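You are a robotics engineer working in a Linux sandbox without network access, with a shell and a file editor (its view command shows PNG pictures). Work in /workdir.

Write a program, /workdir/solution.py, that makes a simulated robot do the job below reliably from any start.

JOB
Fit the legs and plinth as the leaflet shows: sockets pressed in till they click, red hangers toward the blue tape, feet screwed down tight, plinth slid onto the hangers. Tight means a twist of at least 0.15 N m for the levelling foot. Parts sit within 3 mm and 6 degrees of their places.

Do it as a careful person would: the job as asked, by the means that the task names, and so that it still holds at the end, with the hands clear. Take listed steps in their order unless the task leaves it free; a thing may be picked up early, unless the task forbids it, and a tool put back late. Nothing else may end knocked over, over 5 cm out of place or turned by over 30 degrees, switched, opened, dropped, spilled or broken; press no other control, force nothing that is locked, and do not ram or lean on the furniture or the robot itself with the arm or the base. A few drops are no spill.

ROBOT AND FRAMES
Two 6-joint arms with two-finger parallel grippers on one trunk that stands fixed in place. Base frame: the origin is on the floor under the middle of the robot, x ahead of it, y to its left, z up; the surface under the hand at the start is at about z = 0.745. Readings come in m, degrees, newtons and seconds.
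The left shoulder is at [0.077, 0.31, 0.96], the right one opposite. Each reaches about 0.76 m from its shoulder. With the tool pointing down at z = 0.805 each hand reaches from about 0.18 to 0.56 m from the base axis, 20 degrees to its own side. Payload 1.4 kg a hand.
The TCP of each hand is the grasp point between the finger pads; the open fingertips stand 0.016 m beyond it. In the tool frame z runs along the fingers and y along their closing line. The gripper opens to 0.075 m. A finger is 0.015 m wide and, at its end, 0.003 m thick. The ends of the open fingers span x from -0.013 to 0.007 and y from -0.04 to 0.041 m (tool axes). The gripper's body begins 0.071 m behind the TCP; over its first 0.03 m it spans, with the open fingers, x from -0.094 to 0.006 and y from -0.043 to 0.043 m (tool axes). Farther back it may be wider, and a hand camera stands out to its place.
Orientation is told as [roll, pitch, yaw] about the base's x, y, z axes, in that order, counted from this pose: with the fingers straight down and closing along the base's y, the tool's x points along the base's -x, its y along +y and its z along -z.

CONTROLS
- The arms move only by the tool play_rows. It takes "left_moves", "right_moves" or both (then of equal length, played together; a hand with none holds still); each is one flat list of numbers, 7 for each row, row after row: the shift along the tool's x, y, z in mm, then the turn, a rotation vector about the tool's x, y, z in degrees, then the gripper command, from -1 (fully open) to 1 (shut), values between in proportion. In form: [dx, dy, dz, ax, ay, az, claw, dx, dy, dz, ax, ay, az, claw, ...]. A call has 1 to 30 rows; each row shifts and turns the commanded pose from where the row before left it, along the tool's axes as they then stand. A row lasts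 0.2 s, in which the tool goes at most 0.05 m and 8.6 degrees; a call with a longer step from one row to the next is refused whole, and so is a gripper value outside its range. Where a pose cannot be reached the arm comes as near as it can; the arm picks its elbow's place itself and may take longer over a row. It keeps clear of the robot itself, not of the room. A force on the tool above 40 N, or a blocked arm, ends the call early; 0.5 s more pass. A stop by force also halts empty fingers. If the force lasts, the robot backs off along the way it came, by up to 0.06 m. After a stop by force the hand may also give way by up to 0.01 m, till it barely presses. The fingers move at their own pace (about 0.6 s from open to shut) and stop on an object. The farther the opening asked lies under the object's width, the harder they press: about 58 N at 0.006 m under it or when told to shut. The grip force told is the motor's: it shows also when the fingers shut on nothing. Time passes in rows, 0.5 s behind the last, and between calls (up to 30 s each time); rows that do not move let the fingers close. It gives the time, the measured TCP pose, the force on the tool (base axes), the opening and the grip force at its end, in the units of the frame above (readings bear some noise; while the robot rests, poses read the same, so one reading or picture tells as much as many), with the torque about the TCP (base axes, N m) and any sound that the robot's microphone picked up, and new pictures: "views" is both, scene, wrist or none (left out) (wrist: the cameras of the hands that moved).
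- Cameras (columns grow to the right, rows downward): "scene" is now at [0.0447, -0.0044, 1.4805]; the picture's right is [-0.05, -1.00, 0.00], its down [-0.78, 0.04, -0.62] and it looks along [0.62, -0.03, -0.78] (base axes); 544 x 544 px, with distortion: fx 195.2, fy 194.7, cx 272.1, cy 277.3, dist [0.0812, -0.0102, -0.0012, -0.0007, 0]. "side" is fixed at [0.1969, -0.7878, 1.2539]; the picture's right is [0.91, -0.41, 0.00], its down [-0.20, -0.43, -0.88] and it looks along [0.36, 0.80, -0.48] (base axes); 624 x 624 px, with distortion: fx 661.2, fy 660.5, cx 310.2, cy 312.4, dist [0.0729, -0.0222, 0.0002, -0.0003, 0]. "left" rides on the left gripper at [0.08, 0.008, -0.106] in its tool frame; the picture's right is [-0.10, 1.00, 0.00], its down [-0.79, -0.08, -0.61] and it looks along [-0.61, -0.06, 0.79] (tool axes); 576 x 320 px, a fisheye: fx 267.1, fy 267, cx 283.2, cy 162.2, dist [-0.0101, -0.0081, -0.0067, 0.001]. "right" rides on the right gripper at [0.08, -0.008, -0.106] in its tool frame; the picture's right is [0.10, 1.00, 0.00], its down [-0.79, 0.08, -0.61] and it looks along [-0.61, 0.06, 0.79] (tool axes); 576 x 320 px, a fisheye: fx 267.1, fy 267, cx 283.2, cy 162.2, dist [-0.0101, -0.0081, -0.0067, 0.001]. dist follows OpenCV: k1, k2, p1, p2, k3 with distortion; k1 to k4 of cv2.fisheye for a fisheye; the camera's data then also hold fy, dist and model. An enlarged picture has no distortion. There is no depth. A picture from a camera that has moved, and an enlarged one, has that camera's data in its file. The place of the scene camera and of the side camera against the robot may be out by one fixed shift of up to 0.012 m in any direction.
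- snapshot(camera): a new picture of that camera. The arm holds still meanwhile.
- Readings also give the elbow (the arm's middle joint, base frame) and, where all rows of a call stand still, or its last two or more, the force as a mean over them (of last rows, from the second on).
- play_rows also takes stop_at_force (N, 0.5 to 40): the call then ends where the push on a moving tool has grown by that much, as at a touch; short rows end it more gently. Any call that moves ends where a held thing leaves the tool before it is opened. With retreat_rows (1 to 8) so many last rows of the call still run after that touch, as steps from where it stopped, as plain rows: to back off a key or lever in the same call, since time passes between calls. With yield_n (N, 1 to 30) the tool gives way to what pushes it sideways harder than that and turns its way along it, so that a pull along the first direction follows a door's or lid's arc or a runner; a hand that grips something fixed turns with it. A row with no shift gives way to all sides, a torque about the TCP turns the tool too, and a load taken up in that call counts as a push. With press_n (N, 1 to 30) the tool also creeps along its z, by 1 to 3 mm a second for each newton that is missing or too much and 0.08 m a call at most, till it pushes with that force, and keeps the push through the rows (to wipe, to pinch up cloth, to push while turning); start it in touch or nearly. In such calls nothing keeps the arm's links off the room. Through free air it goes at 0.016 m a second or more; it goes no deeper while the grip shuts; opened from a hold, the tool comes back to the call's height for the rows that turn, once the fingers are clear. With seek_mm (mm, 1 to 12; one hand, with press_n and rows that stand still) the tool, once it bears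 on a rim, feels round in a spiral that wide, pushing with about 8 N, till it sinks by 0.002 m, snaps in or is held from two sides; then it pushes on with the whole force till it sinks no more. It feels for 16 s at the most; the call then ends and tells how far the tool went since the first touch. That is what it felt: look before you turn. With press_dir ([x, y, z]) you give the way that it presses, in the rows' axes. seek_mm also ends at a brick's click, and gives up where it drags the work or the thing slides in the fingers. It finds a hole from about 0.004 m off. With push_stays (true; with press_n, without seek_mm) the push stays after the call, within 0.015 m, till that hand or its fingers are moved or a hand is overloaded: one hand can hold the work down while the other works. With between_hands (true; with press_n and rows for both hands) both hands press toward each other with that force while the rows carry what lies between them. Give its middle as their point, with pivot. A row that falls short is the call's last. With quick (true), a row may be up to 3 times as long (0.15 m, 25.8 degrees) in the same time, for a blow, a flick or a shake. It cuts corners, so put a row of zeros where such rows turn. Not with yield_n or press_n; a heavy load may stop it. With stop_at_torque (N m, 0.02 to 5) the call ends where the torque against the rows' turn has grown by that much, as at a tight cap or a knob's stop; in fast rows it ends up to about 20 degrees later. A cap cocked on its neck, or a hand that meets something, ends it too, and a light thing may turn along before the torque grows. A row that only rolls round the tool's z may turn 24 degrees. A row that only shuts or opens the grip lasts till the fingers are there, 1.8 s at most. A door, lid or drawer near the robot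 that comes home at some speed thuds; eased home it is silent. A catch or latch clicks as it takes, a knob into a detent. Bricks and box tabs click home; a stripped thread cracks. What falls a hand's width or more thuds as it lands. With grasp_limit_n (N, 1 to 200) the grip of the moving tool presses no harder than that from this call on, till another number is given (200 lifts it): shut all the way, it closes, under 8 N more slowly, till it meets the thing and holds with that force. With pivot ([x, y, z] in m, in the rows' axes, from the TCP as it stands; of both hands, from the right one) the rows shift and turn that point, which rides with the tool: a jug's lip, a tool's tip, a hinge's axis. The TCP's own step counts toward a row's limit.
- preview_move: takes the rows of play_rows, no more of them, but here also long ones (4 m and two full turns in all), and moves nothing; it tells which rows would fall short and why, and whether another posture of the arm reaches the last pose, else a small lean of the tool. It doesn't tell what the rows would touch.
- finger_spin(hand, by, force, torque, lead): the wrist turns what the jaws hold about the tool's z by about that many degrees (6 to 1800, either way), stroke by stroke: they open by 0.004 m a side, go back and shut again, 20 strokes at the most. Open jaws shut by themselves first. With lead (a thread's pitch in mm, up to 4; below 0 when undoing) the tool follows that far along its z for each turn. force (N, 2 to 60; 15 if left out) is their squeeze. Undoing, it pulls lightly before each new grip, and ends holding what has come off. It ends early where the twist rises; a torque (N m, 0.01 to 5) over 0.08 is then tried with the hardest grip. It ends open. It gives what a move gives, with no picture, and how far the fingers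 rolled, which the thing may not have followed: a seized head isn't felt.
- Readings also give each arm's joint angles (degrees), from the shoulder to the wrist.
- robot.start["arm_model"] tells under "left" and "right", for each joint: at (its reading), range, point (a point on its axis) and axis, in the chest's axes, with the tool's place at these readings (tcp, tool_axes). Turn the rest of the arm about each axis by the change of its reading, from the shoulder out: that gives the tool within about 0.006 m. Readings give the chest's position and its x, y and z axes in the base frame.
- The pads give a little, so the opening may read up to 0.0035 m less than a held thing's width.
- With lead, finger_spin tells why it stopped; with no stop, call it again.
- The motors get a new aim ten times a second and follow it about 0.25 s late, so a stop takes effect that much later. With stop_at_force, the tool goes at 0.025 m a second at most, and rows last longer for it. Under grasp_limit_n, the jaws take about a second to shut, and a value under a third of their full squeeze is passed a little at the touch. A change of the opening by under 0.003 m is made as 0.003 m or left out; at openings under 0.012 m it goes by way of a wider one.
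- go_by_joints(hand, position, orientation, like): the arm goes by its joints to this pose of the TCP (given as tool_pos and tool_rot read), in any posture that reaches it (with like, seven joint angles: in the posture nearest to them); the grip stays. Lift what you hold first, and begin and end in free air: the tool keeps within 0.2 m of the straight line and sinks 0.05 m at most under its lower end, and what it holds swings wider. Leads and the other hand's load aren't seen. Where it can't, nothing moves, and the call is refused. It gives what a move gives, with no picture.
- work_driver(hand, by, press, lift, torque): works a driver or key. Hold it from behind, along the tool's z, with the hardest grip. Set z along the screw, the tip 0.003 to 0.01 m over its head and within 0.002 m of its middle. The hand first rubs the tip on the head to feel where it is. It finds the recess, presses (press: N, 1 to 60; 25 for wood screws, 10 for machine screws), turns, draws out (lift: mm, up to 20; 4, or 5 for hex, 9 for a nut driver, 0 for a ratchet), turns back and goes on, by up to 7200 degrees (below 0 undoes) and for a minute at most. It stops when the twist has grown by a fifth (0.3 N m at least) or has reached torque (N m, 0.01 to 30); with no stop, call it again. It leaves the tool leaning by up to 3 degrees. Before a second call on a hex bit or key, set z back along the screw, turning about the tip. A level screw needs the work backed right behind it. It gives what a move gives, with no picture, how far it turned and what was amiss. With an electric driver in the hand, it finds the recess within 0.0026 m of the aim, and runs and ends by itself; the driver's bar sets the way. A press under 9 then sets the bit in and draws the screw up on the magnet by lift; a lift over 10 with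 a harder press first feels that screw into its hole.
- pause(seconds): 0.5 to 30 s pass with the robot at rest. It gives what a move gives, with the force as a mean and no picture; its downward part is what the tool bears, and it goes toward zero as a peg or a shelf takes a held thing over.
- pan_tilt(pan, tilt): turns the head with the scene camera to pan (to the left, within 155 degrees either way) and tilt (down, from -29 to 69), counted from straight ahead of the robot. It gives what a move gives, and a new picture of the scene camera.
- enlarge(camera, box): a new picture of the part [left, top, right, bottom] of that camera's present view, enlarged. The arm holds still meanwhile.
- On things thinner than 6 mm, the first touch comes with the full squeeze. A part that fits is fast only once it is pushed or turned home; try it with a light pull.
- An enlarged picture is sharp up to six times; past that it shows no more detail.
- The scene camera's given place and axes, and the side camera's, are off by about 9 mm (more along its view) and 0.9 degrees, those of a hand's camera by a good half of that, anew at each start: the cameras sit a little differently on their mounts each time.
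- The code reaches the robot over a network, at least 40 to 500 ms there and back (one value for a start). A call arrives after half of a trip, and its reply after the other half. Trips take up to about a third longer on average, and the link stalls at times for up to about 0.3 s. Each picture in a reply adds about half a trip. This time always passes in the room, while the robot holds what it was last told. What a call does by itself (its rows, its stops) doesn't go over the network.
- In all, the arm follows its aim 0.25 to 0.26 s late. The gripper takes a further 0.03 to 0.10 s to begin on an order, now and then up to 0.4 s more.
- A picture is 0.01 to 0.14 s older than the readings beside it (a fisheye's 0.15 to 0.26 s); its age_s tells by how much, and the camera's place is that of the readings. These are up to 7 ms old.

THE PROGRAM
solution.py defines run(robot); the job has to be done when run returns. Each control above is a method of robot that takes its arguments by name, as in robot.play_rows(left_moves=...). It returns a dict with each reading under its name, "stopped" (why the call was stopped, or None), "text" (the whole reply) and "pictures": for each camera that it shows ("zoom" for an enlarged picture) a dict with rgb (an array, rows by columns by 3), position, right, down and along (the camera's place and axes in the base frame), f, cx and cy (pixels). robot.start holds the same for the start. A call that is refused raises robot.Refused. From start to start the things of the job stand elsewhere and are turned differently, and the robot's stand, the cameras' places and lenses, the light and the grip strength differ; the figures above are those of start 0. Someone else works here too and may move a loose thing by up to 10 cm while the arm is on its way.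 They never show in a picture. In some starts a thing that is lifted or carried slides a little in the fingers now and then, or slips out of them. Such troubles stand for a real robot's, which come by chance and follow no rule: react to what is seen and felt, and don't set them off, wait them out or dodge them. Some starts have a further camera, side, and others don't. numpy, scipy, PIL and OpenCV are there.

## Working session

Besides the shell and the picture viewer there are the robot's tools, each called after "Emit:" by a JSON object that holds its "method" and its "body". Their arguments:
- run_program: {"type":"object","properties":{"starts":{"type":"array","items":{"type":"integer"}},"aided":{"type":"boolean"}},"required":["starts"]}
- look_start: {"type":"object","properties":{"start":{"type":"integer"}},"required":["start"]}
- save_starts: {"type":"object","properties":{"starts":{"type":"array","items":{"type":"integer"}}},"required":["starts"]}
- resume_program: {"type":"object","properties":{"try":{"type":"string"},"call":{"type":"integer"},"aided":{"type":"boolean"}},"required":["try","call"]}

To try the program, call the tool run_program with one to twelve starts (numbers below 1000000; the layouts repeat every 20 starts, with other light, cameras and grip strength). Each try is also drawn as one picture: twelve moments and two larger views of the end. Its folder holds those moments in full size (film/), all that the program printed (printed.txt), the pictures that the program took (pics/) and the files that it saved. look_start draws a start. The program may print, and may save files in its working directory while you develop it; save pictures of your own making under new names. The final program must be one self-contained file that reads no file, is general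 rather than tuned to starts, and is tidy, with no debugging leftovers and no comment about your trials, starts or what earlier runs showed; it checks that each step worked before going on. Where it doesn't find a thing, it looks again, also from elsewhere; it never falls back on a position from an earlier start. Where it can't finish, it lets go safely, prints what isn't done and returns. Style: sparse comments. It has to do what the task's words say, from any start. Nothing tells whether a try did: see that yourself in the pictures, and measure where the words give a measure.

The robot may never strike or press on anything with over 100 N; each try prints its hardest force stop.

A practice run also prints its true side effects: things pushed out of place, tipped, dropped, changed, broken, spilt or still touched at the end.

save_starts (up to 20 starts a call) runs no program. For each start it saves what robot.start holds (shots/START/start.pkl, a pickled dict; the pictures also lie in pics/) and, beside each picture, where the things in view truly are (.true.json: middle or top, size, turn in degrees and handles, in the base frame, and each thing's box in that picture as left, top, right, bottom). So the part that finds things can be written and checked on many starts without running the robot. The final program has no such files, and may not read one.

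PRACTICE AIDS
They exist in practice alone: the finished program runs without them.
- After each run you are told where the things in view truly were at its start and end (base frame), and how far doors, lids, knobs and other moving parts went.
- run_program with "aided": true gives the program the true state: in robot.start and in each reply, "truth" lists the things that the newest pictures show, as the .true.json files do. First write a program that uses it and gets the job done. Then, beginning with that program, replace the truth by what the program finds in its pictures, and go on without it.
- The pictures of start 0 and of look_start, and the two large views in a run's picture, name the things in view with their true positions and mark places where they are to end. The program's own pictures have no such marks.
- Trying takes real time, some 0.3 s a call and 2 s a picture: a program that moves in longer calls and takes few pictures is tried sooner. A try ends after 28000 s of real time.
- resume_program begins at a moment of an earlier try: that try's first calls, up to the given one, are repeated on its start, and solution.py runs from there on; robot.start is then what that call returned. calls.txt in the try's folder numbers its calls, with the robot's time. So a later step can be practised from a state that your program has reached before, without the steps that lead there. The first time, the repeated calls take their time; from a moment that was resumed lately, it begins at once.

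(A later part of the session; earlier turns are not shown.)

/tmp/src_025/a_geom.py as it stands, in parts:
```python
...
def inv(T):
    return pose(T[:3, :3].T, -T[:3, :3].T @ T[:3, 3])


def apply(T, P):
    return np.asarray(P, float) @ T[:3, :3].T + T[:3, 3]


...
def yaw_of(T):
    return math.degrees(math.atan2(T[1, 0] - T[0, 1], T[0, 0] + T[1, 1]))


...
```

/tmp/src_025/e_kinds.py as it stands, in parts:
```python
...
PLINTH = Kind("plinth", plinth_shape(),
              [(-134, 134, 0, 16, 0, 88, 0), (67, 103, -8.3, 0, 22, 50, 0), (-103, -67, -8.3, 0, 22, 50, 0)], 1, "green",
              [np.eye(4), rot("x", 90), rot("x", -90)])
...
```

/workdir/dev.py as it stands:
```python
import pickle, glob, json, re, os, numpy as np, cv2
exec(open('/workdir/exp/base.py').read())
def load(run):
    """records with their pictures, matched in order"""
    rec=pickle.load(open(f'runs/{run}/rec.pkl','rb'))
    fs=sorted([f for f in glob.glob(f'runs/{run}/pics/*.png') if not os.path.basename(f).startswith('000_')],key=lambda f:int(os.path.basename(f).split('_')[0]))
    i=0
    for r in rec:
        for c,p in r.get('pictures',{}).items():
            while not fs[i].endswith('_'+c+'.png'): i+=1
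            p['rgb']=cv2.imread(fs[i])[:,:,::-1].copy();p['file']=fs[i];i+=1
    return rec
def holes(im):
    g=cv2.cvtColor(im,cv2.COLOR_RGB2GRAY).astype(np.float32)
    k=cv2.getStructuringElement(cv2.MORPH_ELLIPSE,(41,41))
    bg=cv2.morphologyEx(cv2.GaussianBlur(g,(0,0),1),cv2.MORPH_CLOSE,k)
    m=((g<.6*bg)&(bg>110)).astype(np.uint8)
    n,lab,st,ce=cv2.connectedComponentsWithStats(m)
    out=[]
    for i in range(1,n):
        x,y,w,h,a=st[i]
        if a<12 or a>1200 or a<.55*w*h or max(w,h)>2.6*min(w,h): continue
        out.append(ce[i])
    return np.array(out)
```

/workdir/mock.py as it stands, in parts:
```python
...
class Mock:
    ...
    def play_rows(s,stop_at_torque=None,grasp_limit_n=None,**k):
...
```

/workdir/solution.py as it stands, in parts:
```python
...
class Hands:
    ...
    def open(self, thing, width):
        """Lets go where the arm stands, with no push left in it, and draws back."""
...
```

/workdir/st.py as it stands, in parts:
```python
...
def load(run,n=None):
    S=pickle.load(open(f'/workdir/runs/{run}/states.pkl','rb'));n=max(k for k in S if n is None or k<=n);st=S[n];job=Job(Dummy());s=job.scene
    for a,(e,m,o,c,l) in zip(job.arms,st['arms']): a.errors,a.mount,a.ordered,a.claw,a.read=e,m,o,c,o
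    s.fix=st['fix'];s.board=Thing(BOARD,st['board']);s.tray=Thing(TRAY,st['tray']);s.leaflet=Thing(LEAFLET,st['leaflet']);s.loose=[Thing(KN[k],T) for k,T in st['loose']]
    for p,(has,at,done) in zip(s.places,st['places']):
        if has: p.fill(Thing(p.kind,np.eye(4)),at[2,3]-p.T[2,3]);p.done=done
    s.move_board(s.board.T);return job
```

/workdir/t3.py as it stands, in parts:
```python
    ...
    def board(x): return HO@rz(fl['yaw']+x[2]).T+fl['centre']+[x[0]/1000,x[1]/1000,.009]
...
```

```bash
cd /workdir && ls runs/025_start227 | grep -v dbg_ | head -20; sed -n '1099,1103p' runs/025_start227/calls.txt | cut -c1-400; cat rr.py; cat replay.py; cat exp/dev.py; cat build.sh; ls exp
```

```text
calls.txt
film
film.png
log.txt
pics
printed.txt
rec.pkl
solution.py
states.pkl
1099 1991.3 s play_rows
1100 1992.2 s play_rows
1101 1993.7 s play_rows
1102 1995.2 s play_rows
1103 1999.5 s play_rows
import pickle,sys,numpy as np
r=pickle.load(open(f'runs/{sys.argv[1]}/rec.pkl','rb'))
for i in range(int(sys.argv[2]),int(sys.argv[3])+1):
    x=r[i];a=x['args']
    if x['call']!='play_rows': print(i,x['call']);continue
    h='left' if 'left_moves' in a else 'right';m=np.reshape(a[h+'_moves'],(-1,7))
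    print(i,h[0],len(m),np.round(m[:,:6].sum(0),0),round(m[-1,6],2),{k:v for k,v in a.items() if 'moves' not in k} or '','->',np.round(np.array(x[h+'_tool_pos'])*1000,1),x[h+'_tool_rot'],'F',x[h+'_ft_force'],'T',x[h+'_ft_torque'],'w',x[h+'_width'],x.get('heard') or '',(x['stopped'] or '')[:70])
# exec(open('replay.py').read()); R=Replay('021_start141') : answers calls in recorded order
import glob,pickle,re,sys,time,traceback,os
for _f in sorted(glob.glob('/workdir/src/*.py')): exec(compile(open(_f).read(),_f,'exec'))
np.set_printoptions(precision=3,suppress=True,linewidth=200)
def log(*a): print(*a)
def mmdeg(x): return x*np.r_[[1000]*3,[57.3]*3]
def dbg(name,view,shape,T,found,blockers=()): print('   #',name,f'{found.support:.2f}/{found.count}',np.round(mmdeg(offset(T,found.T)),1))
def dbg_scene(s): print('   SURVEY',[s.missing(k) for k in PARTS])
def dbg_more(s): print('    MORE missing',[s.missing(k) for k in PARTS],[(t.kind.name,t.info,t.T[:3,3]) for t in s.loose[-2:] if hasattr(t,'info')])
KN={k.name:k for k in PARTS+(BOARD,TRAY,LEAFLET)}
class End(BaseException): pass
class Replay:
    class Refused(Exception): pass
    def __init__(s,run):
        s.dir=f'/workdir/runs/{run}';s.rec=pickle.load(open(s.dir+'/rec.pkl','rb'));s.i=0;s.names=dict(zip([i for i,r in enumerate(s.rec) if r.get('pictures')],sorted({os.path.basename(f).split('_')[0] for f in glob.glob(s.dir+'/pics/*.png')},key=int)));s.start=s.get(0)
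    def get(s,i):
        r=dict(s.rec[i]);r['pictures']={c:dict(p) for c,p in r.get('pictures',{}).items()}
        for c,p in r['pictures'].items(): p['rgb']=cv2.imread(f'{s.dir}/pics/{s.names[i]}_{c}.png')[:,:,::-1].copy()
        return r
    def __getattr__(s,name):
        def f(**k):
            s.i+=1
            if s.i>=len(s.rec): raise End('end')
            if s.rec[s.i]['call']!=name: raise End(f"call {s.i}: {name} vs {s.rec[s.i]['call']}")
            return s.get(s.i)
        return f


import pickle, traceback, time
np.set_printoptions(precision=2, suppress=True, linewidth=250)
LOG=open('log.txt','w');DBG=[0];CUR={}
def log(*a):
    r=CUR.get('r');print(f"[{len(r.rec)-1} {r.clock:.0f}]" if r else '',*[np.round(x,3 if np.abs(x).max()<1.001 and np.ndim(x) else 2) if isinstance(x,(np.ndarray,float)) else x for x in a],file=LOG,flush=True)
def mmdeg(x): return x*np.r_[[1000]*3,[57.3]*3]
def _draw(name,view,items,blockers=()):
    im=(255*(view.rgb/255.)**.6).astype(np.uint8)[:,:,::-1].copy()
    for sh,T in items:
        P,u,n=seen_edges(sh,T,view,blockers)
        for q in u: cv2.circle(im,(int(round(q[0]*8)),int(round(q[1]*8))),8,(0,255,0),-1,cv2.LINE_AA,3)
    DBG[0]+=1;cv2.putText(im,f'{DBG[0]} {name}',(4,22),0,.7,(255,255,0),2)
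    cv2.imwrite(f'dbg_{DBG[0]:03d}_{name.replace(" ","_")}.jpg',im,[1,85]);return DBG[0]
def dbg(name,view,shape,T,found,blockers=()):
    log(f'    #{_draw(name,view,[(shape,found.T)],blockers)}',name,f'{found.support:.2f}/{found.count}',np.round(mmdeg(offset(T,found.T)),1))
def dbg_scene(s):
    log(f'    #{_draw("scene",s.view,[(t.kind.shape,t.T) for t in s.things])} SURVEY board',s.board.T[:2,3],yaw_of(s.board.T),s.board_fit.support,'missing',[s.missing(k) for k in PARTS],[(t.kind.name,t.info[0],round(float(t.info[2]),2)) for t in s.loose if t.info[2]<.76])
def dbg_more(s): log('    MORE missing',[s.missing(k) for k in PARTS],[(t.kind.name,t.info) for t in s.loose[-2:] if hasattr(t,'info')])
class Recorder:
    def __init__(s, robot):
        s._r, s.start, s.Refused, s.rec, s.clock = robot, robot.start, robot.Refused, [], 0
        s._keep('start', {}, robot.start)
    def _keep(s, name, k, r):
        s.clock=r.get('clock',s.clock)
        s.rec.append(dict(call=name, args=k, **{a: (v if a != 'pictures' else {c: {x: y for x, y in p.items() if x != 'rgb'} for c, p in v.items()}) for a, v in r.items()}))
        if r.get('heard') or r.get('stopped'): log('      !',name,r.get('heard'),r.get('stopped'))
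        if 'out of reach' in r.get('text',''): log('      !',[l[:170] for l in r['text'].split('\n') if 'out of reach' in l])
        if s.clock>LIMIT: raise SystemExit('time')
    def __getattr__(s, name):
        def f(**k):
            r = getattr(s._r, name)(**k); s._keep(name, k, r)
            return r
        return f
    def save(s): pickle.dump(s.rec, open('rec.pkl', 'wb'))
LIMIT=1700
_run=run
def run(robot):
    r=CUR['r']=Recorder(robot);t0=time.time()
    try: _run(r)
    except BaseException: log(traceback.format_exc())
    finally: log('END real',time.time()-t0,'cpu',time.process_time());r.save()
STATES={}
def state_of(job):
    s=job.scene
    return dict(arms=[(a.errors,a.mount,a.ordered,a.claw,{k:(v if k!='rgb' else np.zeros(v.shape,np.uint8)[:,:,:0]) for k,v in a.lens.items()}) for a in job.arms],arm=job.arms.index(job.arm) if job.arm else None,
      fix=s.fix,board=s.board.T,tray=s.tray.T,leaflet=s.leaflet.T,loose=[(t.kind.name,t.T) for t in s.loose],places=[(bool(p.thing),p.at,p.done) for p in s.places])
_step=Job.step
def _logged_step(job,place,begun):
    n=len(CUR['r'].rec)-1;STATES[n]=state_of(job);pickle.dump(STATES,open('states.pkl','wb'))
    log('STEP',place.kind.name,job.scene.places.index(place))
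    return _step(job,place,begun)
Job.step=_logged_step
#!/bin/sh
# ./build.sh [extra files] : src/*.py (+ dev extras) -> solution.py
cat src/*.py "$@" > solution.py
python3 -m py_compile solution.py
base.py
common.py
dev.py
e1.py
e10.py
e11.py
e12.py
e13.py
e14.py
e15.py
e2.py
e3.py
e4.py
e5.py
e6.py
e7.py
e8.py
e9.py
layouts.py
log.py
rec.py
```

```bash
cd /workdir && cat src/d_arm.py src/b_shapes.py
```

```text
# ---------------------------------------------------------------- the arms

SIDE = {"left": 1, "right": -1}
DOWN = np.diag([-1.0, 1, -1, 1])
UPPER_ARM, FOREARM, WRIST_LINK, WRIST_TO_TCP = 0.264, (0.245, 0.06), 0.074, (0.044, 0, 0.1663)
JOINT_LOW, JOINT_HIGH = np.array([-140, -88, 24, -88, -88, -118]), np.array([140, 118, 170, 88, 88, 118])
STIFFNESS = np.array([80, 80, 80, 9.5, 9.5, 9.5])
# Joint offsets and sag (degrees), base shift (mm), tool shift (mm) and tool turn (degrees).
ERROR_SPREAD = np.array([2, 0.7, 0.7, 2.5, 2.5, 3] + [0.01, 0.2, 0.3, 0.7, 0.7, 0.7] + [12, 12, 3] + [1] * 3 + [0.4] * 3)


def pointing(p, yaw=0.0, lean=0.0, cant=0.0):
    """A tool pose that points down, leaning its tip forward by `lean` and leftward by `cant`."""
    return pose(rot("z", yaw) @ rot("y", -lean) @ rot("x", cant) @ DOWN, p)


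def links(hand, q):
    """The frames of the six joints, and the tool's."""
    steps = (shift(0.06, 0.3 * SIDE[hand], 0.96) @ rot("z", q[0]), shift(0.02) @ rot("y", q[1]),
             shift(z=UPPER_ARM) @ rot("y", q[2] - 90), shift(FOREARM[0], 0, FOREARM[1]) @ rot("y", q[3] - 90),
             shift(z=-WRIST_LINK) @ rot("x", q[4]), DOWN @ rot("z", q[5]), shift(*WRIST_TO_TCP))
    return list(itertools.accumulate(steps, np.matmul))


def joints(hand, T):
    """Joint angles for one tool pose or a stack of them; beyond reach the elbow is straight."""
    x, y, z, p = (T[..., :3, i] for i in range(4))
    w = p - T[..., :3, :3] @ WRIST_TO_TCP - [0.06, 0.3 * SIDE[hand], 0.96]
    azimuth = np.arctan2(w[..., 1], w[..., 0])
    c, s = np.cos(azimuth), np.sin(azimuth)
    across = [v[..., 1] * c - v[..., 0] * s for v in (x, y, z)]
    lean = np.arctan2(z[..., 0] * c + z[..., 1] * s, -z[..., 2])
    out = np.hypot(w[..., 0], w[..., 1]) - 0.02 - WRIST_LINK * np.sin(lean)
    up = w[..., 2] + WRIST_LINK * np.cos(lean)
    a, b, d = UPPER_ARM, math.hypot(*FOREARM), np.hypot(out, up)
    shoulder = np.arctan2(out, up) - np.arccos(np.clip((a * a + d * d - b * b) / (2 * a * d), -1, 1))
    elbow = math.atan2(FOREARM[1], FOREARM[0]) + np.arccos(np.clip((d * d - a * a - b * b) / (2 * a * b), -1, 1))
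    return np.degrees(np.stack([azimuth, shoulder, elbow, math.pi - lean - shoulder - elbow,
                                np.arcsin(np.clip(across[2], -1, 1)), np.arctan2(across[0], across[1])], -1))


def joint_axes(frames):
    return np.array([F[:3, i] for F, i in zip(frames, (2, 1, 1, 1, 0, 2))]), np.array([F[:3, 3] for F in frames[:6]])


def torques(frames, force, at, twist=(0, 0, 0)):
    """What each joint has to give for a force through a point of the tool, and a twist."""
    axes, points = joint_axes(frames)
    return (axes * (np.cross(apply(frames[6], at) - points, force) + twist)).sum(1)


def slack(q):
    """Degrees to the nearest joint limit."""
    return np.minimum(q - JOINT_LOW, JOINT_HIGH - q).min(-1)


def line(A, B, step=30 * MM, degrees=7):
    x = offset(A, B)
    n = max(1, math.ceil(max(size(x[:3]) / step, math.degrees(size(x[3:])) / degrees)))
    return [nudged(A, x * (i + 1) / n) for i in range(n)]


def swing(hand, A, B, degrees=7.5):
    """Poses that lead from A to B by the joints, so that none is out of reach."""
    a, b = joints(hand, A), joints(hand, B)
    return [links(hand, a + (b - a) * t)[6] for t in np.linspace(0, 1, 2 + int(np.abs(b - a).max() / degrees))[1:-1]] + [B]


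def opening(width):
    return float(np.clip(1 - width / 0.0375, -1, 1))


class Arm:
    """One arm. Poses are true ones in the room unless they are called read or ordered."""

    def __init__(self, robot, hand):
        self.robot, self.hand, self.claw = robot, hand, -1.0
        self.heard, self.adrift = "", False
        self.errors, self.sightings = np.zeros(len(ERROR_SPREAD)), []
        self.note(robot.start)
        self.ordered, self.lens = self.read, robot.start["pictures"][hand]
        self.mount = inv(self.read) @ camera_pose(self.lens)

    def note(self, reply):
        R = Rotation.from_euler("xyz", reply[self.hand + "_tool_rot"], degrees=True).as_matrix()
        self.read = pose(R, reply[self.hand + "_tool_pos"]) @ DOWN
        self.width, self.torque, self.reply = reply[self.hand + "_width"], reply[self.hand + "_ft_torque"][2], reply
        self.heard += reply.get("heard") or ""
        self.force = np.array(reply.get(self.hand + "_mean force", reply[self.hand + "_ft_force"]))  #DBG

    def true(self, read, errors=None):
        e = self.errors if errors is None else errors
        q = joints(self.hand, read)
        frames = links(self.hand, q)
        lever = torques(frames, UP, (-0.04, 0, -0.11))
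        bent = links(self.hand, q + e[:6] + e[6:12] * lever * 10)[6]
        return moved(nudged(read, offset(frames[6], bent)), e[12:15] * MM) @ pose(turn(np.radians(e[18:])), e[15:18] * MM)

    def aim(self, T):
        """The reading at which the tool truly is at T."""
        read = T
        for _ in range(3):
            read = nudged(read, offset(self.true(read), T))
        return read

    @property
    def pose(self):
        return self.true(self.read)

    def learn(self, seen, known):
        """Refines the errors from a thing whose pose is known and has just been seen."""
        self.sightings.append((self.read, known @ inv(seen) @ self.pose))
        scatter = np.r_[[1.2 * MM] * 3, np.radians([0.3] * 3)]

        def misses(x):
            return np.concatenate([x] + [offset(self.true(read, x * ERROR_SPREAD), T) / scatter
                                         for read, T in self.sightings])

        best = least_squares(misses, self.errors / ERROR_SPREAD, loss="soft_l1", f_scale=2, max_nfev=12)
        self.errors = best.x * ERROR_SPREAD

    def look(self, points):
        return enlarged(self.robot, self.hand, self.lens, self.pose @ self.mount, points, 190)

    def blocker(self):
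        return hand_solids(self.width), self.pose, 1 * MM

    def play(self, orders, **options):
        """Runs through ordered poses, one a row. Returns why it stopped, if it did."""
        orders, stop = [T for A, B in zip([self.ordered] + orders, orders) for T in line(A, B, 48 * MM, 8.4)], None
        for i in range(0, len(orders), 30):
            rows = []
            for T in orders[i:i + 30]:
                step, self.ordered = inv(self.ordered) @ T, T
                rows += [*step[:3, 3] / MM, *np.degrees(turn_of(step)), self.claw]
            reply = self.robot.play_rows(**{self.hand + "_moves": [float(v) for v in rows]}, **options)
            self.note(reply)
            stop = reply["stopped"] or ("out of reach" if "out of reach" in reply["text"] else None)
            if stop:
                break
        if stop or self.adrift:
            self.rest()
        return stop

    def rest(self):
        """Orders the pose that is read: after a stop it is not known what the robot holds to."""
        self.ordered = self.read
        euler = Rotation.from_matrix((self.read @ DOWN)[:3, :3]).as_euler("xyz", degrees=True)
        try:
            self.note(self.robot.go_by_joints(hand=self.hand, position=self.read[:3, 3].tolist(), orientation=euler.tolist(),
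                                              like=self.reply[self.hand + "_joint angles"]))
            self.adrift = bool(self.reply["stopped"])
        except self.robot.Refused:
            log("      ! rest refused", traceback.format_exc()[-150:])  #DBG
            self.adrift = True

    def pushing(self, order, force, at=(0, 0, 0), twist=(0, 0, 0)):
        """The order under which the soft joints, held at `order`, give just this force and twist."""
        q = joints(self.hand, order)
        return links(self.hand, q + np.degrees(torques(links(self.hand, q), force, at, twist) / STIFFNESS))[6]

    def settle(self, T, tolerance=1.0 * MM, tries=3):
        """Works off what the soft joints leave between the reading and T."""
        goal = self.aim(T)
        for _ in range(tries):
            miss = offset(self.read, goal)
            if size(miss[:3]) < tolerance and size(miss[3:]) < 12 * tolerance:
                break
            self.play(line(self.ordered, nudged(self.ordered, miss)))

    def grip(self, width, **options):
        self.claw = opening(width)
        self.play([self.ordered] * 3, **options)
# ---------------------------------------------------------------- shapes (given in mm)

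def rect(x0, x1, y0, y1):
    return np.array([[x0, y0], [x1, y0], [x1, y1], [x0, y1]], float)


def square(side):
    return rect(-side / 2, side / 2, -side / 2, side / 2)


def circle(radius, x=0.0, y=0.0, n=32):
    a = np.arange(n) * 2 * math.pi / n
    return np.c_[x + radius * np.cos(a), y + radius * np.sin(a)]


class Shape:
    """Edge samples to look for in pictures, and convex solids that hide them."""

    def __init__(self, step):
        self.step, self.rows, self.solids, self.boxes = step, [], [], []

    def edge(self, a, b, n1, n2, bevel=0.0, smooth=False):
        a, b = np.array(a, float), np.array(b, float)
        n = max(1, round(size(b - a) / self.step))
        for t in (np.arange(n) + 0.5) / n:
            self.rows.append(np.r_[(a + t * (b - a)) * MM, unit(b - a), n1, n2, bevel * MM, smooth])

    def outline(self, poly, z, up=None, bevel=0.0):
        """The rim of a prism's end face, or with no `up` a line drawn on a top face."""
        for a, b in zip(poly, np.roll(poly, -1, 0)):
            side = unit([b[1] - a[1], a[0] - b[0], 0])
            self.edge([*a, z], [*b, z], UP * (up or 1), side if up else UP, bevel)

    def prism(self, poly, z0, z1, bevel=0.0, ends=(True, True)):
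        """Counter-clockwise for an outer wall, clockwise for a hole."""
        for wanted, z, up in zip(ends, (z0, z1), (-1, 1)):
            if wanted:
                self.outline(poly, z, up, bevel)
        for a, b, c in zip(np.roll(poly, 1, 0), poly, np.roll(poly, -1, 0)):
            n1, n2 = unit([b[1] - a[1], a[0] - b[0], 0]), unit([c[1] - b[1], b[0] - c[0], 0])
            smooth, convex = n1 @ n2 > 0.7, np.cross(n1, n2)[2] > 0
            self.edge([*b, z0 + bevel], [*b, z1 - bevel], n1, n2, bevel * (convex and not smooth), smooth)

    def solid(self, poly, z0, z1):
        side = unit((np.roll(poly, -1, 0) - poly) @ [[0, -1], [1, 0]])
        planes = np.c_[side, np.zeros(len(poly)), (side * poly).sum(1) * MM]
        self.solids.append(np.r_[planes, [[0, 0, 1, z1 * MM], [0, 0, -1, -z0 * MM]]])
        self.boxes.append(np.r_[np.c_[poly, np.full(len(poly), z0)], np.c_[poly, np.full(len(poly), z1)]] * MM)

    def block(self, poly, z0, z1, bevel=0.0, ends=(True, True)):
        self.prism(poly, z0, z1, bevel, ends)
        self.solid(poly[::max(1, len(poly) // 16)], z0, z1)

    def walls(self, outer, inner, z0, z1):
        o, i = outer / 2, inner / 2
        for r in ((-o, o, i, o), (-o, o, -o, -i), (i, o, -o, o), (-o, -i, -o, o)):
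            self.solid(rect(*r), z0, z1)

    def add(self, other, T):
        rows = np.array(other.rows)
        for i in (0, 3, 6, 9):
            rows[:, i:i + 3] = rows[:, i:i + 3] @ T[:3, :3].T + (T[:3, 3] if i == 0 else 0)
        self.rows += list(rows)
        for planes, corners in zip(other.solids, other.boxes):
            normals = planes[:, :3] @ T[:3, :3].T
            self.solids.append(np.c_[normals, planes[:, 3] + normals @ T[:3, 3]])
            self.boxes.append(apply(T, corners))

    def done(self):
        rows = np.array(self.rows)
        self.points, self.tangents, self.n1, self.n2 = (rows[:, i:i + 3] for i in (0, 3, 6, 9))
        self.bevel, self.smooth = rows[:, 12:13], rows[:, 13] > 0
        if self.boxes:
            self.corners = np.concatenate(self.boxes)
            self.middle = (self.corners.min(0) + self.corners.max(0)) / 2
        return self


def socket_shape(flange=3.9, top=25.8, outer=34.5, inner=26.5, peg=4.0, bevel=1.35):
    s = Shape(2.5)
    s.block(square(50), 0, flange, bevel)
    s.prism(square(outer), flange, top, bevel, (False, True))
    s.outline(square(outer), flange)
    s.prism(square(inner)[::-1], flange, top, bevel, (False, True))
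    s.walls(outer, inner, flange, top)
    for x, y in square(34):
        s.prism(circle(peg, x, y, 12), -7, 0, 0, (False, False))
        s.solid(circle(peg - 0.5, x, y, 6), -10, 0)
    return s.done()


def post_shape(ring=10.8, bore=8.25, bevel=1.7):
    s = Shape(2.5)
    s.block(square(26), 0, 78, bevel)
    s.outline(circle(ring, n=24), 78)
    s.outline(circle(bore, n=24), 78)
    return s.done()


def hanger_shape(outer=34.9, inner=26.6, neck=4.2, back=29.5, front=32.8, wing=13.8, high=16.0, bevel=1.1):
    s, o = Shape(2.5), outer / 2
    half = [(o, -o), (o, o), (neck, o), (neck, back), (wing, back), (wing, front)]
    s.prism(np.array(half + [(-x, y) for x, y in half[::-1]]), 0, high, bevel)
    s.prism(square(inner)[::-1], 0, high, bevel)
    s.walls(outer, inner, 0, high)
    s.solid(rect(-neck, neck, o - 2, back + 2), 0, high)
    s.solid(rect(-wing, wing, back, front), 0, high)
    return s.done()


def foot_shape(radius=21.2, under=14.0, top=28.8, ring=17.0, pad=12.0, stem=7.5, bevel=2.2):
    s = Shape(2.5)
    s.block(circle(radius, n=48), under, top, bevel)
    s.outline(circle(ring), top)
    s.outline(circle(pad, n=24), top)
    s.block(circle(stem, n=16), 0, under, 0, (True, False))
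    return s.done()


def plinth_shape(length=268.0, thick=16.0, high=88.0, apart=85.0, half=17.75, inner=15.25, gap=6.1, deep=8.3, slot=5.8,
                 low=22.3, top=50.0):
    s = Shape(4)
    s.block(rect(-length / 2, length / 2, 0, thick), 0, high)
    s.step = 2
    for x, side in itertools.product((apart, -apart), (1, -1)):
        hook = np.array([(half, 0), (inner, 0), (inner, -slot), (gap, -slot), (gap, -deep), (half, -deep)])
        s.prism((hook * [side, 1] + [x, 0])[::side], low, top)
        s.solid(rect(*sorted((x + side * gap, x + side * half)), -deep, -slot), low, top)
        s.solid(rect(*sorted((x + side * inner, x + side * half)), -deep, 2), low, top)
    return s.done()


def finger_shape(width):
    """The outline of both fingers as the hand's own camera sees it, in the tool's axes."""
    s, ahead = Shape(1.5), np.array([1.0, 0, 0])
    back = [(7, 3.05, 14.5), (7.1, 7.55, -11.1), (7.3, 23.65, -50)]
    pad = [(7, 0, 16), (-3.85, 0, 16), (-17.6, 0, 0), (-29.7, 0, -19.8)]
    for side, outline in itertools.product((1, -1), (back, pad)):
        corners = [(x, side * (width / MM / 2 + y), z) for x, y, z in outline]
        for a, b in zip(corners, corners[1:]):
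            s.edge(a, b, ahead, ahead)
    return s.done()


def hull(points):
    planes = np.unique(ConvexHull(np.array(points) * MM).equations.round(6), axis=0)
    return planes * [1, 1, 1, -1]


# Slices through a finger: z, how far it reaches toward -x, and its thickness.
FINGER = [(16, -4, 3), (0, -18, 5.5), (-11, -27, 7.6), (-33, -49, 17), (-50, -90, 24), (-62, -97, 24)]


def hand_solids(width):
    half = width / MM / 2
    solids = [hull([(x, side * (half + y), z) for z, far, thick in piece for x in (7.2, far) for y in (0, thick)])
              for side in (1, -1) for piece in (FINGER[:3], FINGER[2:4], FINGER[3:])]
    return solids + [hull(list(itertools.product((-94, 9), (-50, 50), (-54, -90))))]


def hand_balls(hand, closed, opened):
    """Rows of centre and radius: balls that cover the hand between two openings, in the tool's axes."""
    z, far, thick = np.array(FINGER[::-1]).T
    balls = []
    for height in (16, 10, 2, -8, -19, -30, -41, -51, -60):
        end, back = np.interp(height, z, far), np.interp(height, z, thick)
        for x in np.linspace(7, end, 2 + int((7 - end) / 13)):
            out = max(3, back * min(1, 1.25 - (7 - x) / (7 - end) * 0.75))
            balls += [(x, side * y, height, 0) for side in (1, -1) for y in (closed / MM / 2 + 1.5, opened / MM / 2 + out)]
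    balls += [(x, y, -76, 15) for x in (-84, -58, -32, -4) for y in (-35, -12, 12, 35)]
    balls += [(-44, 0, height, 35) for height in (-105, -135)]
    balls += [(x, 0, -123, 12) for x in (0, 20, 40, 60)]
    aside = 8 if hand == "left" else -8
    balls += [(x, aside + y, height, 4) for x, height in ((71, -113), (104, -118), (89, -99), (85, -132)) for y in (-12, 12)]
    balls += [(87, aside, -116, 15), (-84, 0, -96, 20), (-44, 0, -180, 60)]
    return np.array(balls) * MM


SEATS = np.array([[85, 51.3], [-85, 51.3], [85, -75.2], [-85, -75.2]])
HOLES = np.array([seat + corner for seat in SEATS for corner in square(34)])


def board_shape(holes=HOLES, hole=4.3, tape=109.2, bevel=0.3):
    s = Shape(6)
    s.outline(rect(-134, 134, -120, 120), 0, 1, bevel)
    s.solid(rect(-134, 134, -120, 120), -18, 0)
    s.edge([-134, tape, 0], [134, tape, 0], UP, UP)
    for x, y in holes:
        s.outline(circle(hole / math.cos(math.pi / 12), x, y, 12), 0)
    return s.done()


def tray_shape():
    s = Shape(6)
    s.block(rect(-152, 152, -417, 417), -9, 0, 0, (False, True))
    for xs, ys, dx, dy, high in (((7, 92), (212, 307), 24, 7.8, 12), ((22.5, 101), (-200, -279.5), 15.7, 15.7, 13.5),
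                                 ((-27.5, 32), (-368, -397), 14.5, 6, 14)):
        for x, y in itertools.product(xs, ys):
            s.block(rect(x - dx, x + dx, y - dy, y + dy), 0, high, 0, (False, True))
    return s.done()


def leaflet_shape():
    """Its origin is the middle of its lower edge, and x runs up the sheet."""
    s = Shape(8)
    s.block(rect(0, 300, -210, 210), -4, 0, 0, (False, True))
    return s.done()
```

```bash
cd /workdir && python3 - <<'E'
import pickle,numpy as np
r=pickle.load(open('runs/025_start227/rec.pkl','rb'))
calls=[(i,r[i]['args']) for i in range(1099,1107)]
src='''import numpy as np
CALLS=%r
def truth(robot,tag,hand):
    r=robot.snapshot(camera='scene')
    t=[(np.round(np.array(x['centre'])*1000,1).tolist(),x['tilt'],x['yaw']) for x in r.get('truth',[]) if 'short' in x['name']]
    print(tag,t)
def run(robot):
    truth(robot,'start','right')
    for i,a in CALLS:
        k=[k for k in a if 'moves' in k][0];m=np.reshape(a[k],(-1,7));h=k[:-6]
        n=len(m) if i not in (1099,1103,1106) else 5
        for j in range(0,len(m),n):
            r=robot.play_rows(**{k:[float(v) for v in m[j:j+n].ravel()]})
            truth(robot,f"{i}.{j} {r[h+'_tool_pos']}",h)
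        if i in (1101,1102): robot.snapshot(camera='right')
'''%calls
open('solution.py','w').write(src)
E
python3 -m py_compile solution.py
```

```text
(no output)
```

Emit:
{"method": "resume_program", "body": {"try": "025_start227", "call": 1098, "aided": true}}

```text
start 227: the program ran to its end; ended at 2019 s after 33 calls; force stops 0; side effects: none; picture: runs/026_start227/film.png
truly, at the start (base frame, m): upturned unit floor middle [0.414, 0.109, 0.765], turned -91.0 degrees; square leg post middle [0.254, 0.204, 0.793], turned -71.0 degrees; square leg post middle [0.262, 0.293, 0.793], turned -14.0 degrees; square leg post middle [0.494, 0.293, 0.793], turned 62.0 degrees; square leg post middle [0.305, 0.592, 0.758], turned -6.0 degrees; plinth hanger middle [0.243, 0.0, 0.762], turned 137.0 degrees; plinth hanger middle [0.342, -0.16, 0.762], turned 79.0 degrees; short plinth middle [0.523, -0.302, 0.798], turned 25.0 degrees; knock in leg socket middle [0.498, 0.452, 0.772], turned 107.0 degrees; knock in leg socket middle [0.53, 0.367, 0.772], turned -143.0 degrees; knock in leg socket middle [0.244, 0.403, 0.768], turned -70.0 degrees; knock in leg socket middle [0.365, 0.541, 0.768], turned 168.0 degrees; levelling foot middle [0.215, -0.142, 0.767], turned -87.0 degrees; levelling foot middle [0.427, -0.143, 0.769], turned 68.0 degrees; levelling foot middle [0.566, -0.132, 0.759], turned 86.0 degrees; levelling foot middle [0.33, -0.305, 0.769], turned 96.0 degrees
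truly, at the end (base frame, m): upturned unit floor middle [0.41, 0.113, 0.765], turned -91.0 degrees; square leg post middle [0.463, 0.197, 0.817], turned -2.0 degrees; square leg post middle [0.46, 0.027, 0.817], turned -2.0 degrees; square leg post middle [0.333, 0.029, 0.817], turned -92.0 degrees; square leg post middle [0.336, 0.199, 0.817], turned 177.0 degrees; plinth hanger middle [0.47, 0.196, 0.808], turned -93.0 degrees; plinth hanger middle [0.468, 0.026, 0.808], turned -93.0 degrees; short plinth middle [0.257, -0.163, 0.763], turned -51.0 degrees; knock in leg socket middle [0.333, 0.029, 0.782], turned -91.0 degrees; knock in leg socket middle [0.336, 0.199, 0.782], turned 179.0 degrees; knock in leg socket middle [0.463, 0.197, 0.782], turned -91.0 degrees; knock in leg socket middle [0.46, 0.027, 0.782], turned 89.0 degrees; levelling foot middle [0.333, 0.029, 0.855], turned 45.0 degrees; levelling foot middle [0.463, 0.197, 0.855], turned 40.0 degrees; levelling foot middle [0.336, 0.199, 0.855], turned 166.0 degrees; levelling foot middle [0.46, 0.027, 0.855], turned 137.0 degrees
start [([332.0, -129.0, 809.0], 0, -60.0)]
1099.0 [0.3342, -0.1289, 0.8339] [([332.0, -128.0, 800.0], 0, -60.0)]
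1099.5 [0.3336, -0.1281, 0.8333] [([332.0, -128.0, 800.0], 1, -60.0)]
1100.0 [0.3319, -0.1291, 0.8331] [([332.0, -129.0, 800.0], 1, -60.0)]
1101.0 [0.3302, -0.1298, 0.8322] [([323.0, -133.0, 798.0], 14, -60.0)]
1102.0 [0.3261, -0.1332, 0.8725] [([257.0, -163.0, 763.0], 99, -51.0)]
1103.0 [0.3246, -0.1911, 0.9199] [([257.0, -163.0, 763.0], 99, -51.0)]
1103.5 [0.3106, -0.2632, 0.9504] [([257.0, -163.0, 763.0], 99, -51.0)]
1103.10 [0.2846, -0.3271, 0.9764] [([257.0, -163.0, 763.0], 99, -51.0)]
1103.15 [0.2793, -0.3384, 0.9809] [([257.0, -163.0, 763.0], 99, -51.0)]
1104.0 [0.0983, -0.53, 0.9811] [([257.0, -163.0, 763.0], 99, -51.0)]
1105.0 [0.2699, 0.3288, 0.9811] [([257.0, -163.0, 763.0], 99, -51.0)]
1106.0 [0.3676, 0.2309, 0.968] [([257.0, -163.0, 763.0], 99, -51.0)]
1106.5 [0.3959, 0.0451, 0.9235] [([257.0, -163.0, 763.0], 99, -51.0)]
1106.10 [0.3619, -0.0726, 0.8874] [([257.0, -163.0, 763.0], 99, -51.0)]
1106.15 [0.3361, -0.1137, 0.8698] [([257.0, -163.0, 763.0], 99, -51.0)]
```

```bash
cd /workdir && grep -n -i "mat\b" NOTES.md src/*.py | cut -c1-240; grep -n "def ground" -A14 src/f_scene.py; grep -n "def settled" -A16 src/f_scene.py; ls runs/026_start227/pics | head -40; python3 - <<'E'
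exec(open('/workdir/st.py').read())
job=load('025_start227',1102);s=job.scene
print('tray',s.tray.T[:3,3],yaw_of(s.tray.T),'board',s.board.T[:3,3],yaw_of(s.board.T))
t=[t for t in s.loose if t.kind is PLINTH][0]
print(t.T, t.middle)
print(apply(inv(s.tray.T)@t.T,[[-.134,0,0],[-.134,.016,0],[.134,0,0],[.134,.016,0]])*1000)
E
```

```text
src/g_plan.py:22:MAT = (0.016, 0.0)
src/g_plan.py:175:        grid = apply(scene.tray.T, [p for p in grid if abs(p[0] - MAT[0]) > 0.15 or abs(p[1] - MAT[1]) > 0.165])
src/g_plan.py:321:            on_mat = np.abs(apply(inv(scene.tray.T), B[:3, 3])[:2] - MAT).max() < 0.085
src/g_plan.py:322:            if on_mat and price + len(todo) < present and fixed.gap(apply(B, rim), over=TRAY_Z + 3 * MM) > 6 * MM:
152:    def ground(self, P):
153-        z = np.full(len(P), TABLE_Z)
154-        for thing, half, top in ((self.tray, (0.151, 0.416), TRAY_Z), (self.board, (0.129, 0.115), BOARD_Z)):
155-            if thing:
156-                z[(np.abs(apply(inv(thing.T), P)[:, :2]) < half).all(1)] = top
157-        return z
158-
159:    def grounded(self, shape, T, way=-UP):
160-        """T moved along `way` till the shape touches what lies under it."""
161-        for _ in range(2):
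162-            P = apply(T, shape.corners)
163-            T = moved(T, way * (P[:, 2] - self.ground(P)).min() / -way[2])
164-        return T
165-
166-    def settled(self, kind, T, within=9):
167-        """T turned into the nearest way of lying at rest, if that is within so many degrees."""
168-        ups = np.array([(rest @ same)[2, :3] for rest in kind.rests for same in kind.same]) @ T[:3, :3].T
169-        up = ups[ups[:, 2].argmax()]
170-        if angle(up, UP) > within:
171-            return T
172-        upright = pose(turn(unit(np.cross(up, UP)) * math.radians(angle(up, UP))))
173-        return self.grounded(kind.shape, about(upright, apply(T, kind.shape.middle) / MM) @ T)
166:    def settled(self, kind, T, within=9):
167-        """T turned into the nearest way of lying at rest, if that is within so many degrees."""
168-        ups = np.array([(rest @ same)[2, :3] for rest in kind.rests for same in kind.same]) @ T[:3, :3].T
169-        up = ups[ups[:, 2].argmax()]
170-        if angle(up, UP) > within:
171-            return T
172-        upright = pose(turn(unit(np.cross(up, UP)) * math.radians(angle(up, UP))))
173-        return self.grounded(kind.shape, about(upright, apply(T, kind.shape.middle) / MM) @ T)
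174-
175-    def overview(self):
176-        plain = self.robot.snapshot(camera="scene")["pictures"]["scene"]
177-        area = BENCH if self.tray is None else (self.tray.T[0, 3] - 0.24, min(BENCH[1], self.tray.T[0, 3] + 0.33),
178-                                                self.tray.T[1, 3] - 0.6, self.tray.T[1, 3] + 0.6)
179-        u = pixels(plain, apply(inv(camera_pose(plain)), list(itertools.product(area[:2], area[2:], (TABLE_Z, 0.84)))))
180-        low, span, side = u.min(0), np.ptp(u, axis=0), 0.56 * plain["f"]
181-        counts = np.ceil(span / (0.92 * side)).astype(int)
182-        tiles, limit = [], np.array(plain["rgb"].shape[1::-1])
1162_scene.json
1162_scene.png
1164_scene.json
1164_scene.png
1166_scene.json
1166_scene.png
1168_scene.json
1168_scene.png
1170_scene.json
1170_scene.png
1171_right.json
1171_right.png
1173_scene.json
1173_scene.png
1174_right.json
1174_right.png
1176_scene.json
1176_scene.png
1178_scene.json
1178_scene.png
1180_scene.json
1180_scene.png
1182_scene.json
1182_scene.png
1184_scene.json
1184_scene.png
1186_scene.json
1186_scene.png
1188_scene.json
1188_scene.png
1190_scene.json
1190_scene.png
1192_scene.json
1192_scene.png
1194_scene.json
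1194_scene.png
tray [0.39 0.12 0.75] -1.2552296028433334 board [0.4  0.12 0.77] -91.45105202630509
[[ 0.5   0.86  0.    0.32]
 [-0.86  0.5   0.   -0.12]
 [ 0.   -0.    1.    0.75]
 [ 0.    0.    0.    1.  ]] [ 0.32 -0.12  0.8 ]
[[-137.86 -126.62    0.  ]
 [-124.2  -118.29    0.  ]
 [   1.7  -355.41    0.  ]
 [  15.36 -347.08    0.  ]]
```

View /workdir/runs/026_start227/film.png

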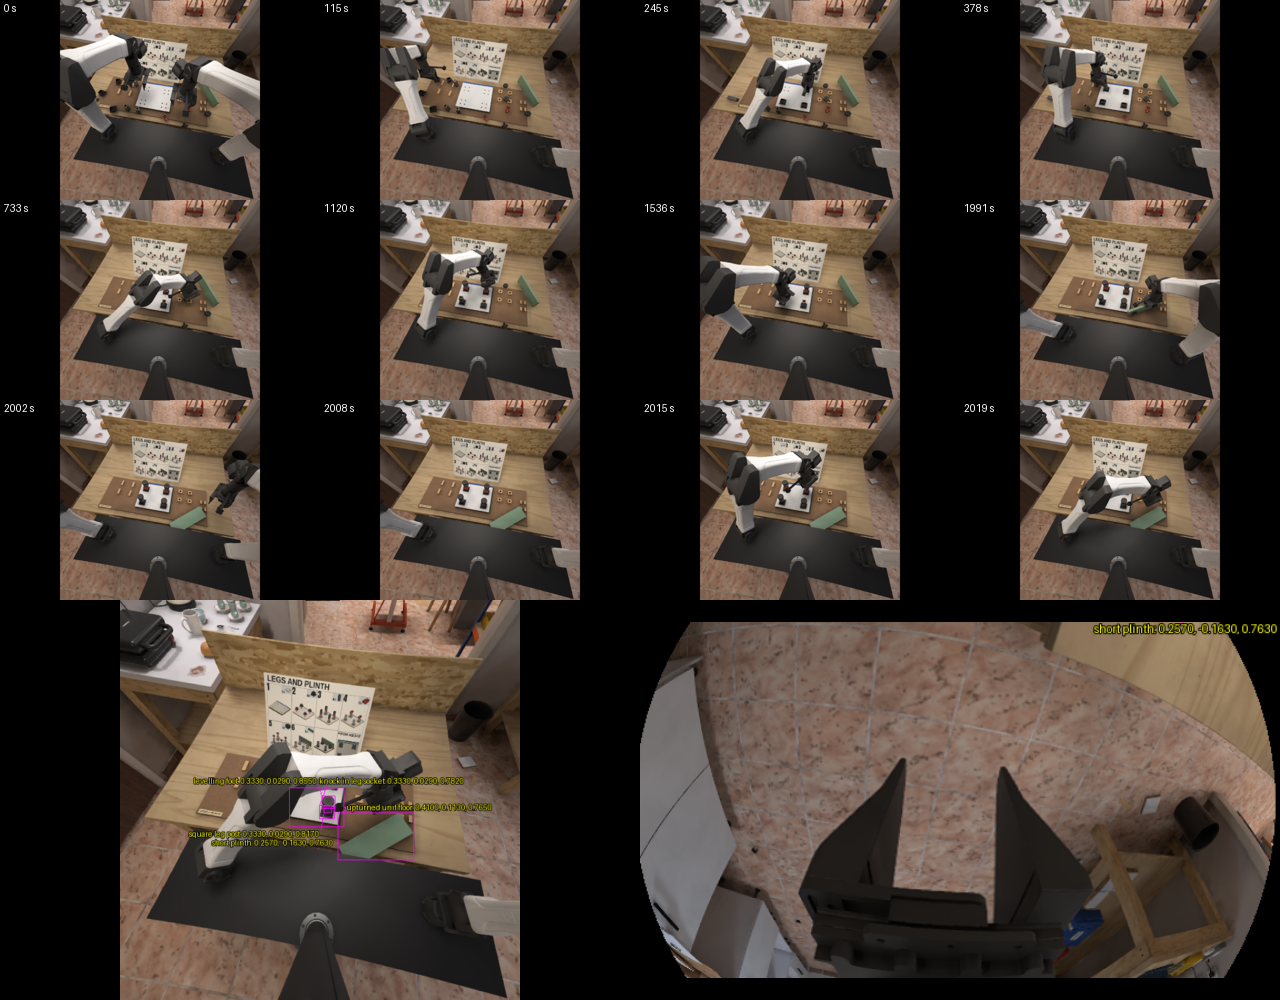

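```bash
cd /workdir && python3 - <<'E'
import cv2,numpy as np,glob
a=cv2.imread('runs/026_start227/pics/1171_right.png');b=cv2.imread('runs/026_start227/pics/1168_scene.png');c=cv2.imread('runs/026_start227/pics/1170_scene.png')
f=lambda im:cv2.resize(im[215:335,235:355],(600,600),interpolation=cv2.INTER_CUBIC)
d=cv2.imread(sorted(glob.glob('runs/025_start227/dbg_248*'))[0]);print(d.shape)
im=np.hstack([cv2.resize(a,(1080,600)),f(b),f(c)]);im=(255*(im/255.)**.7).astype(np.uint8)
cv2.imwrite('/tmp/a.png',im)
E
```

```text
(760, 1360, 3)
```

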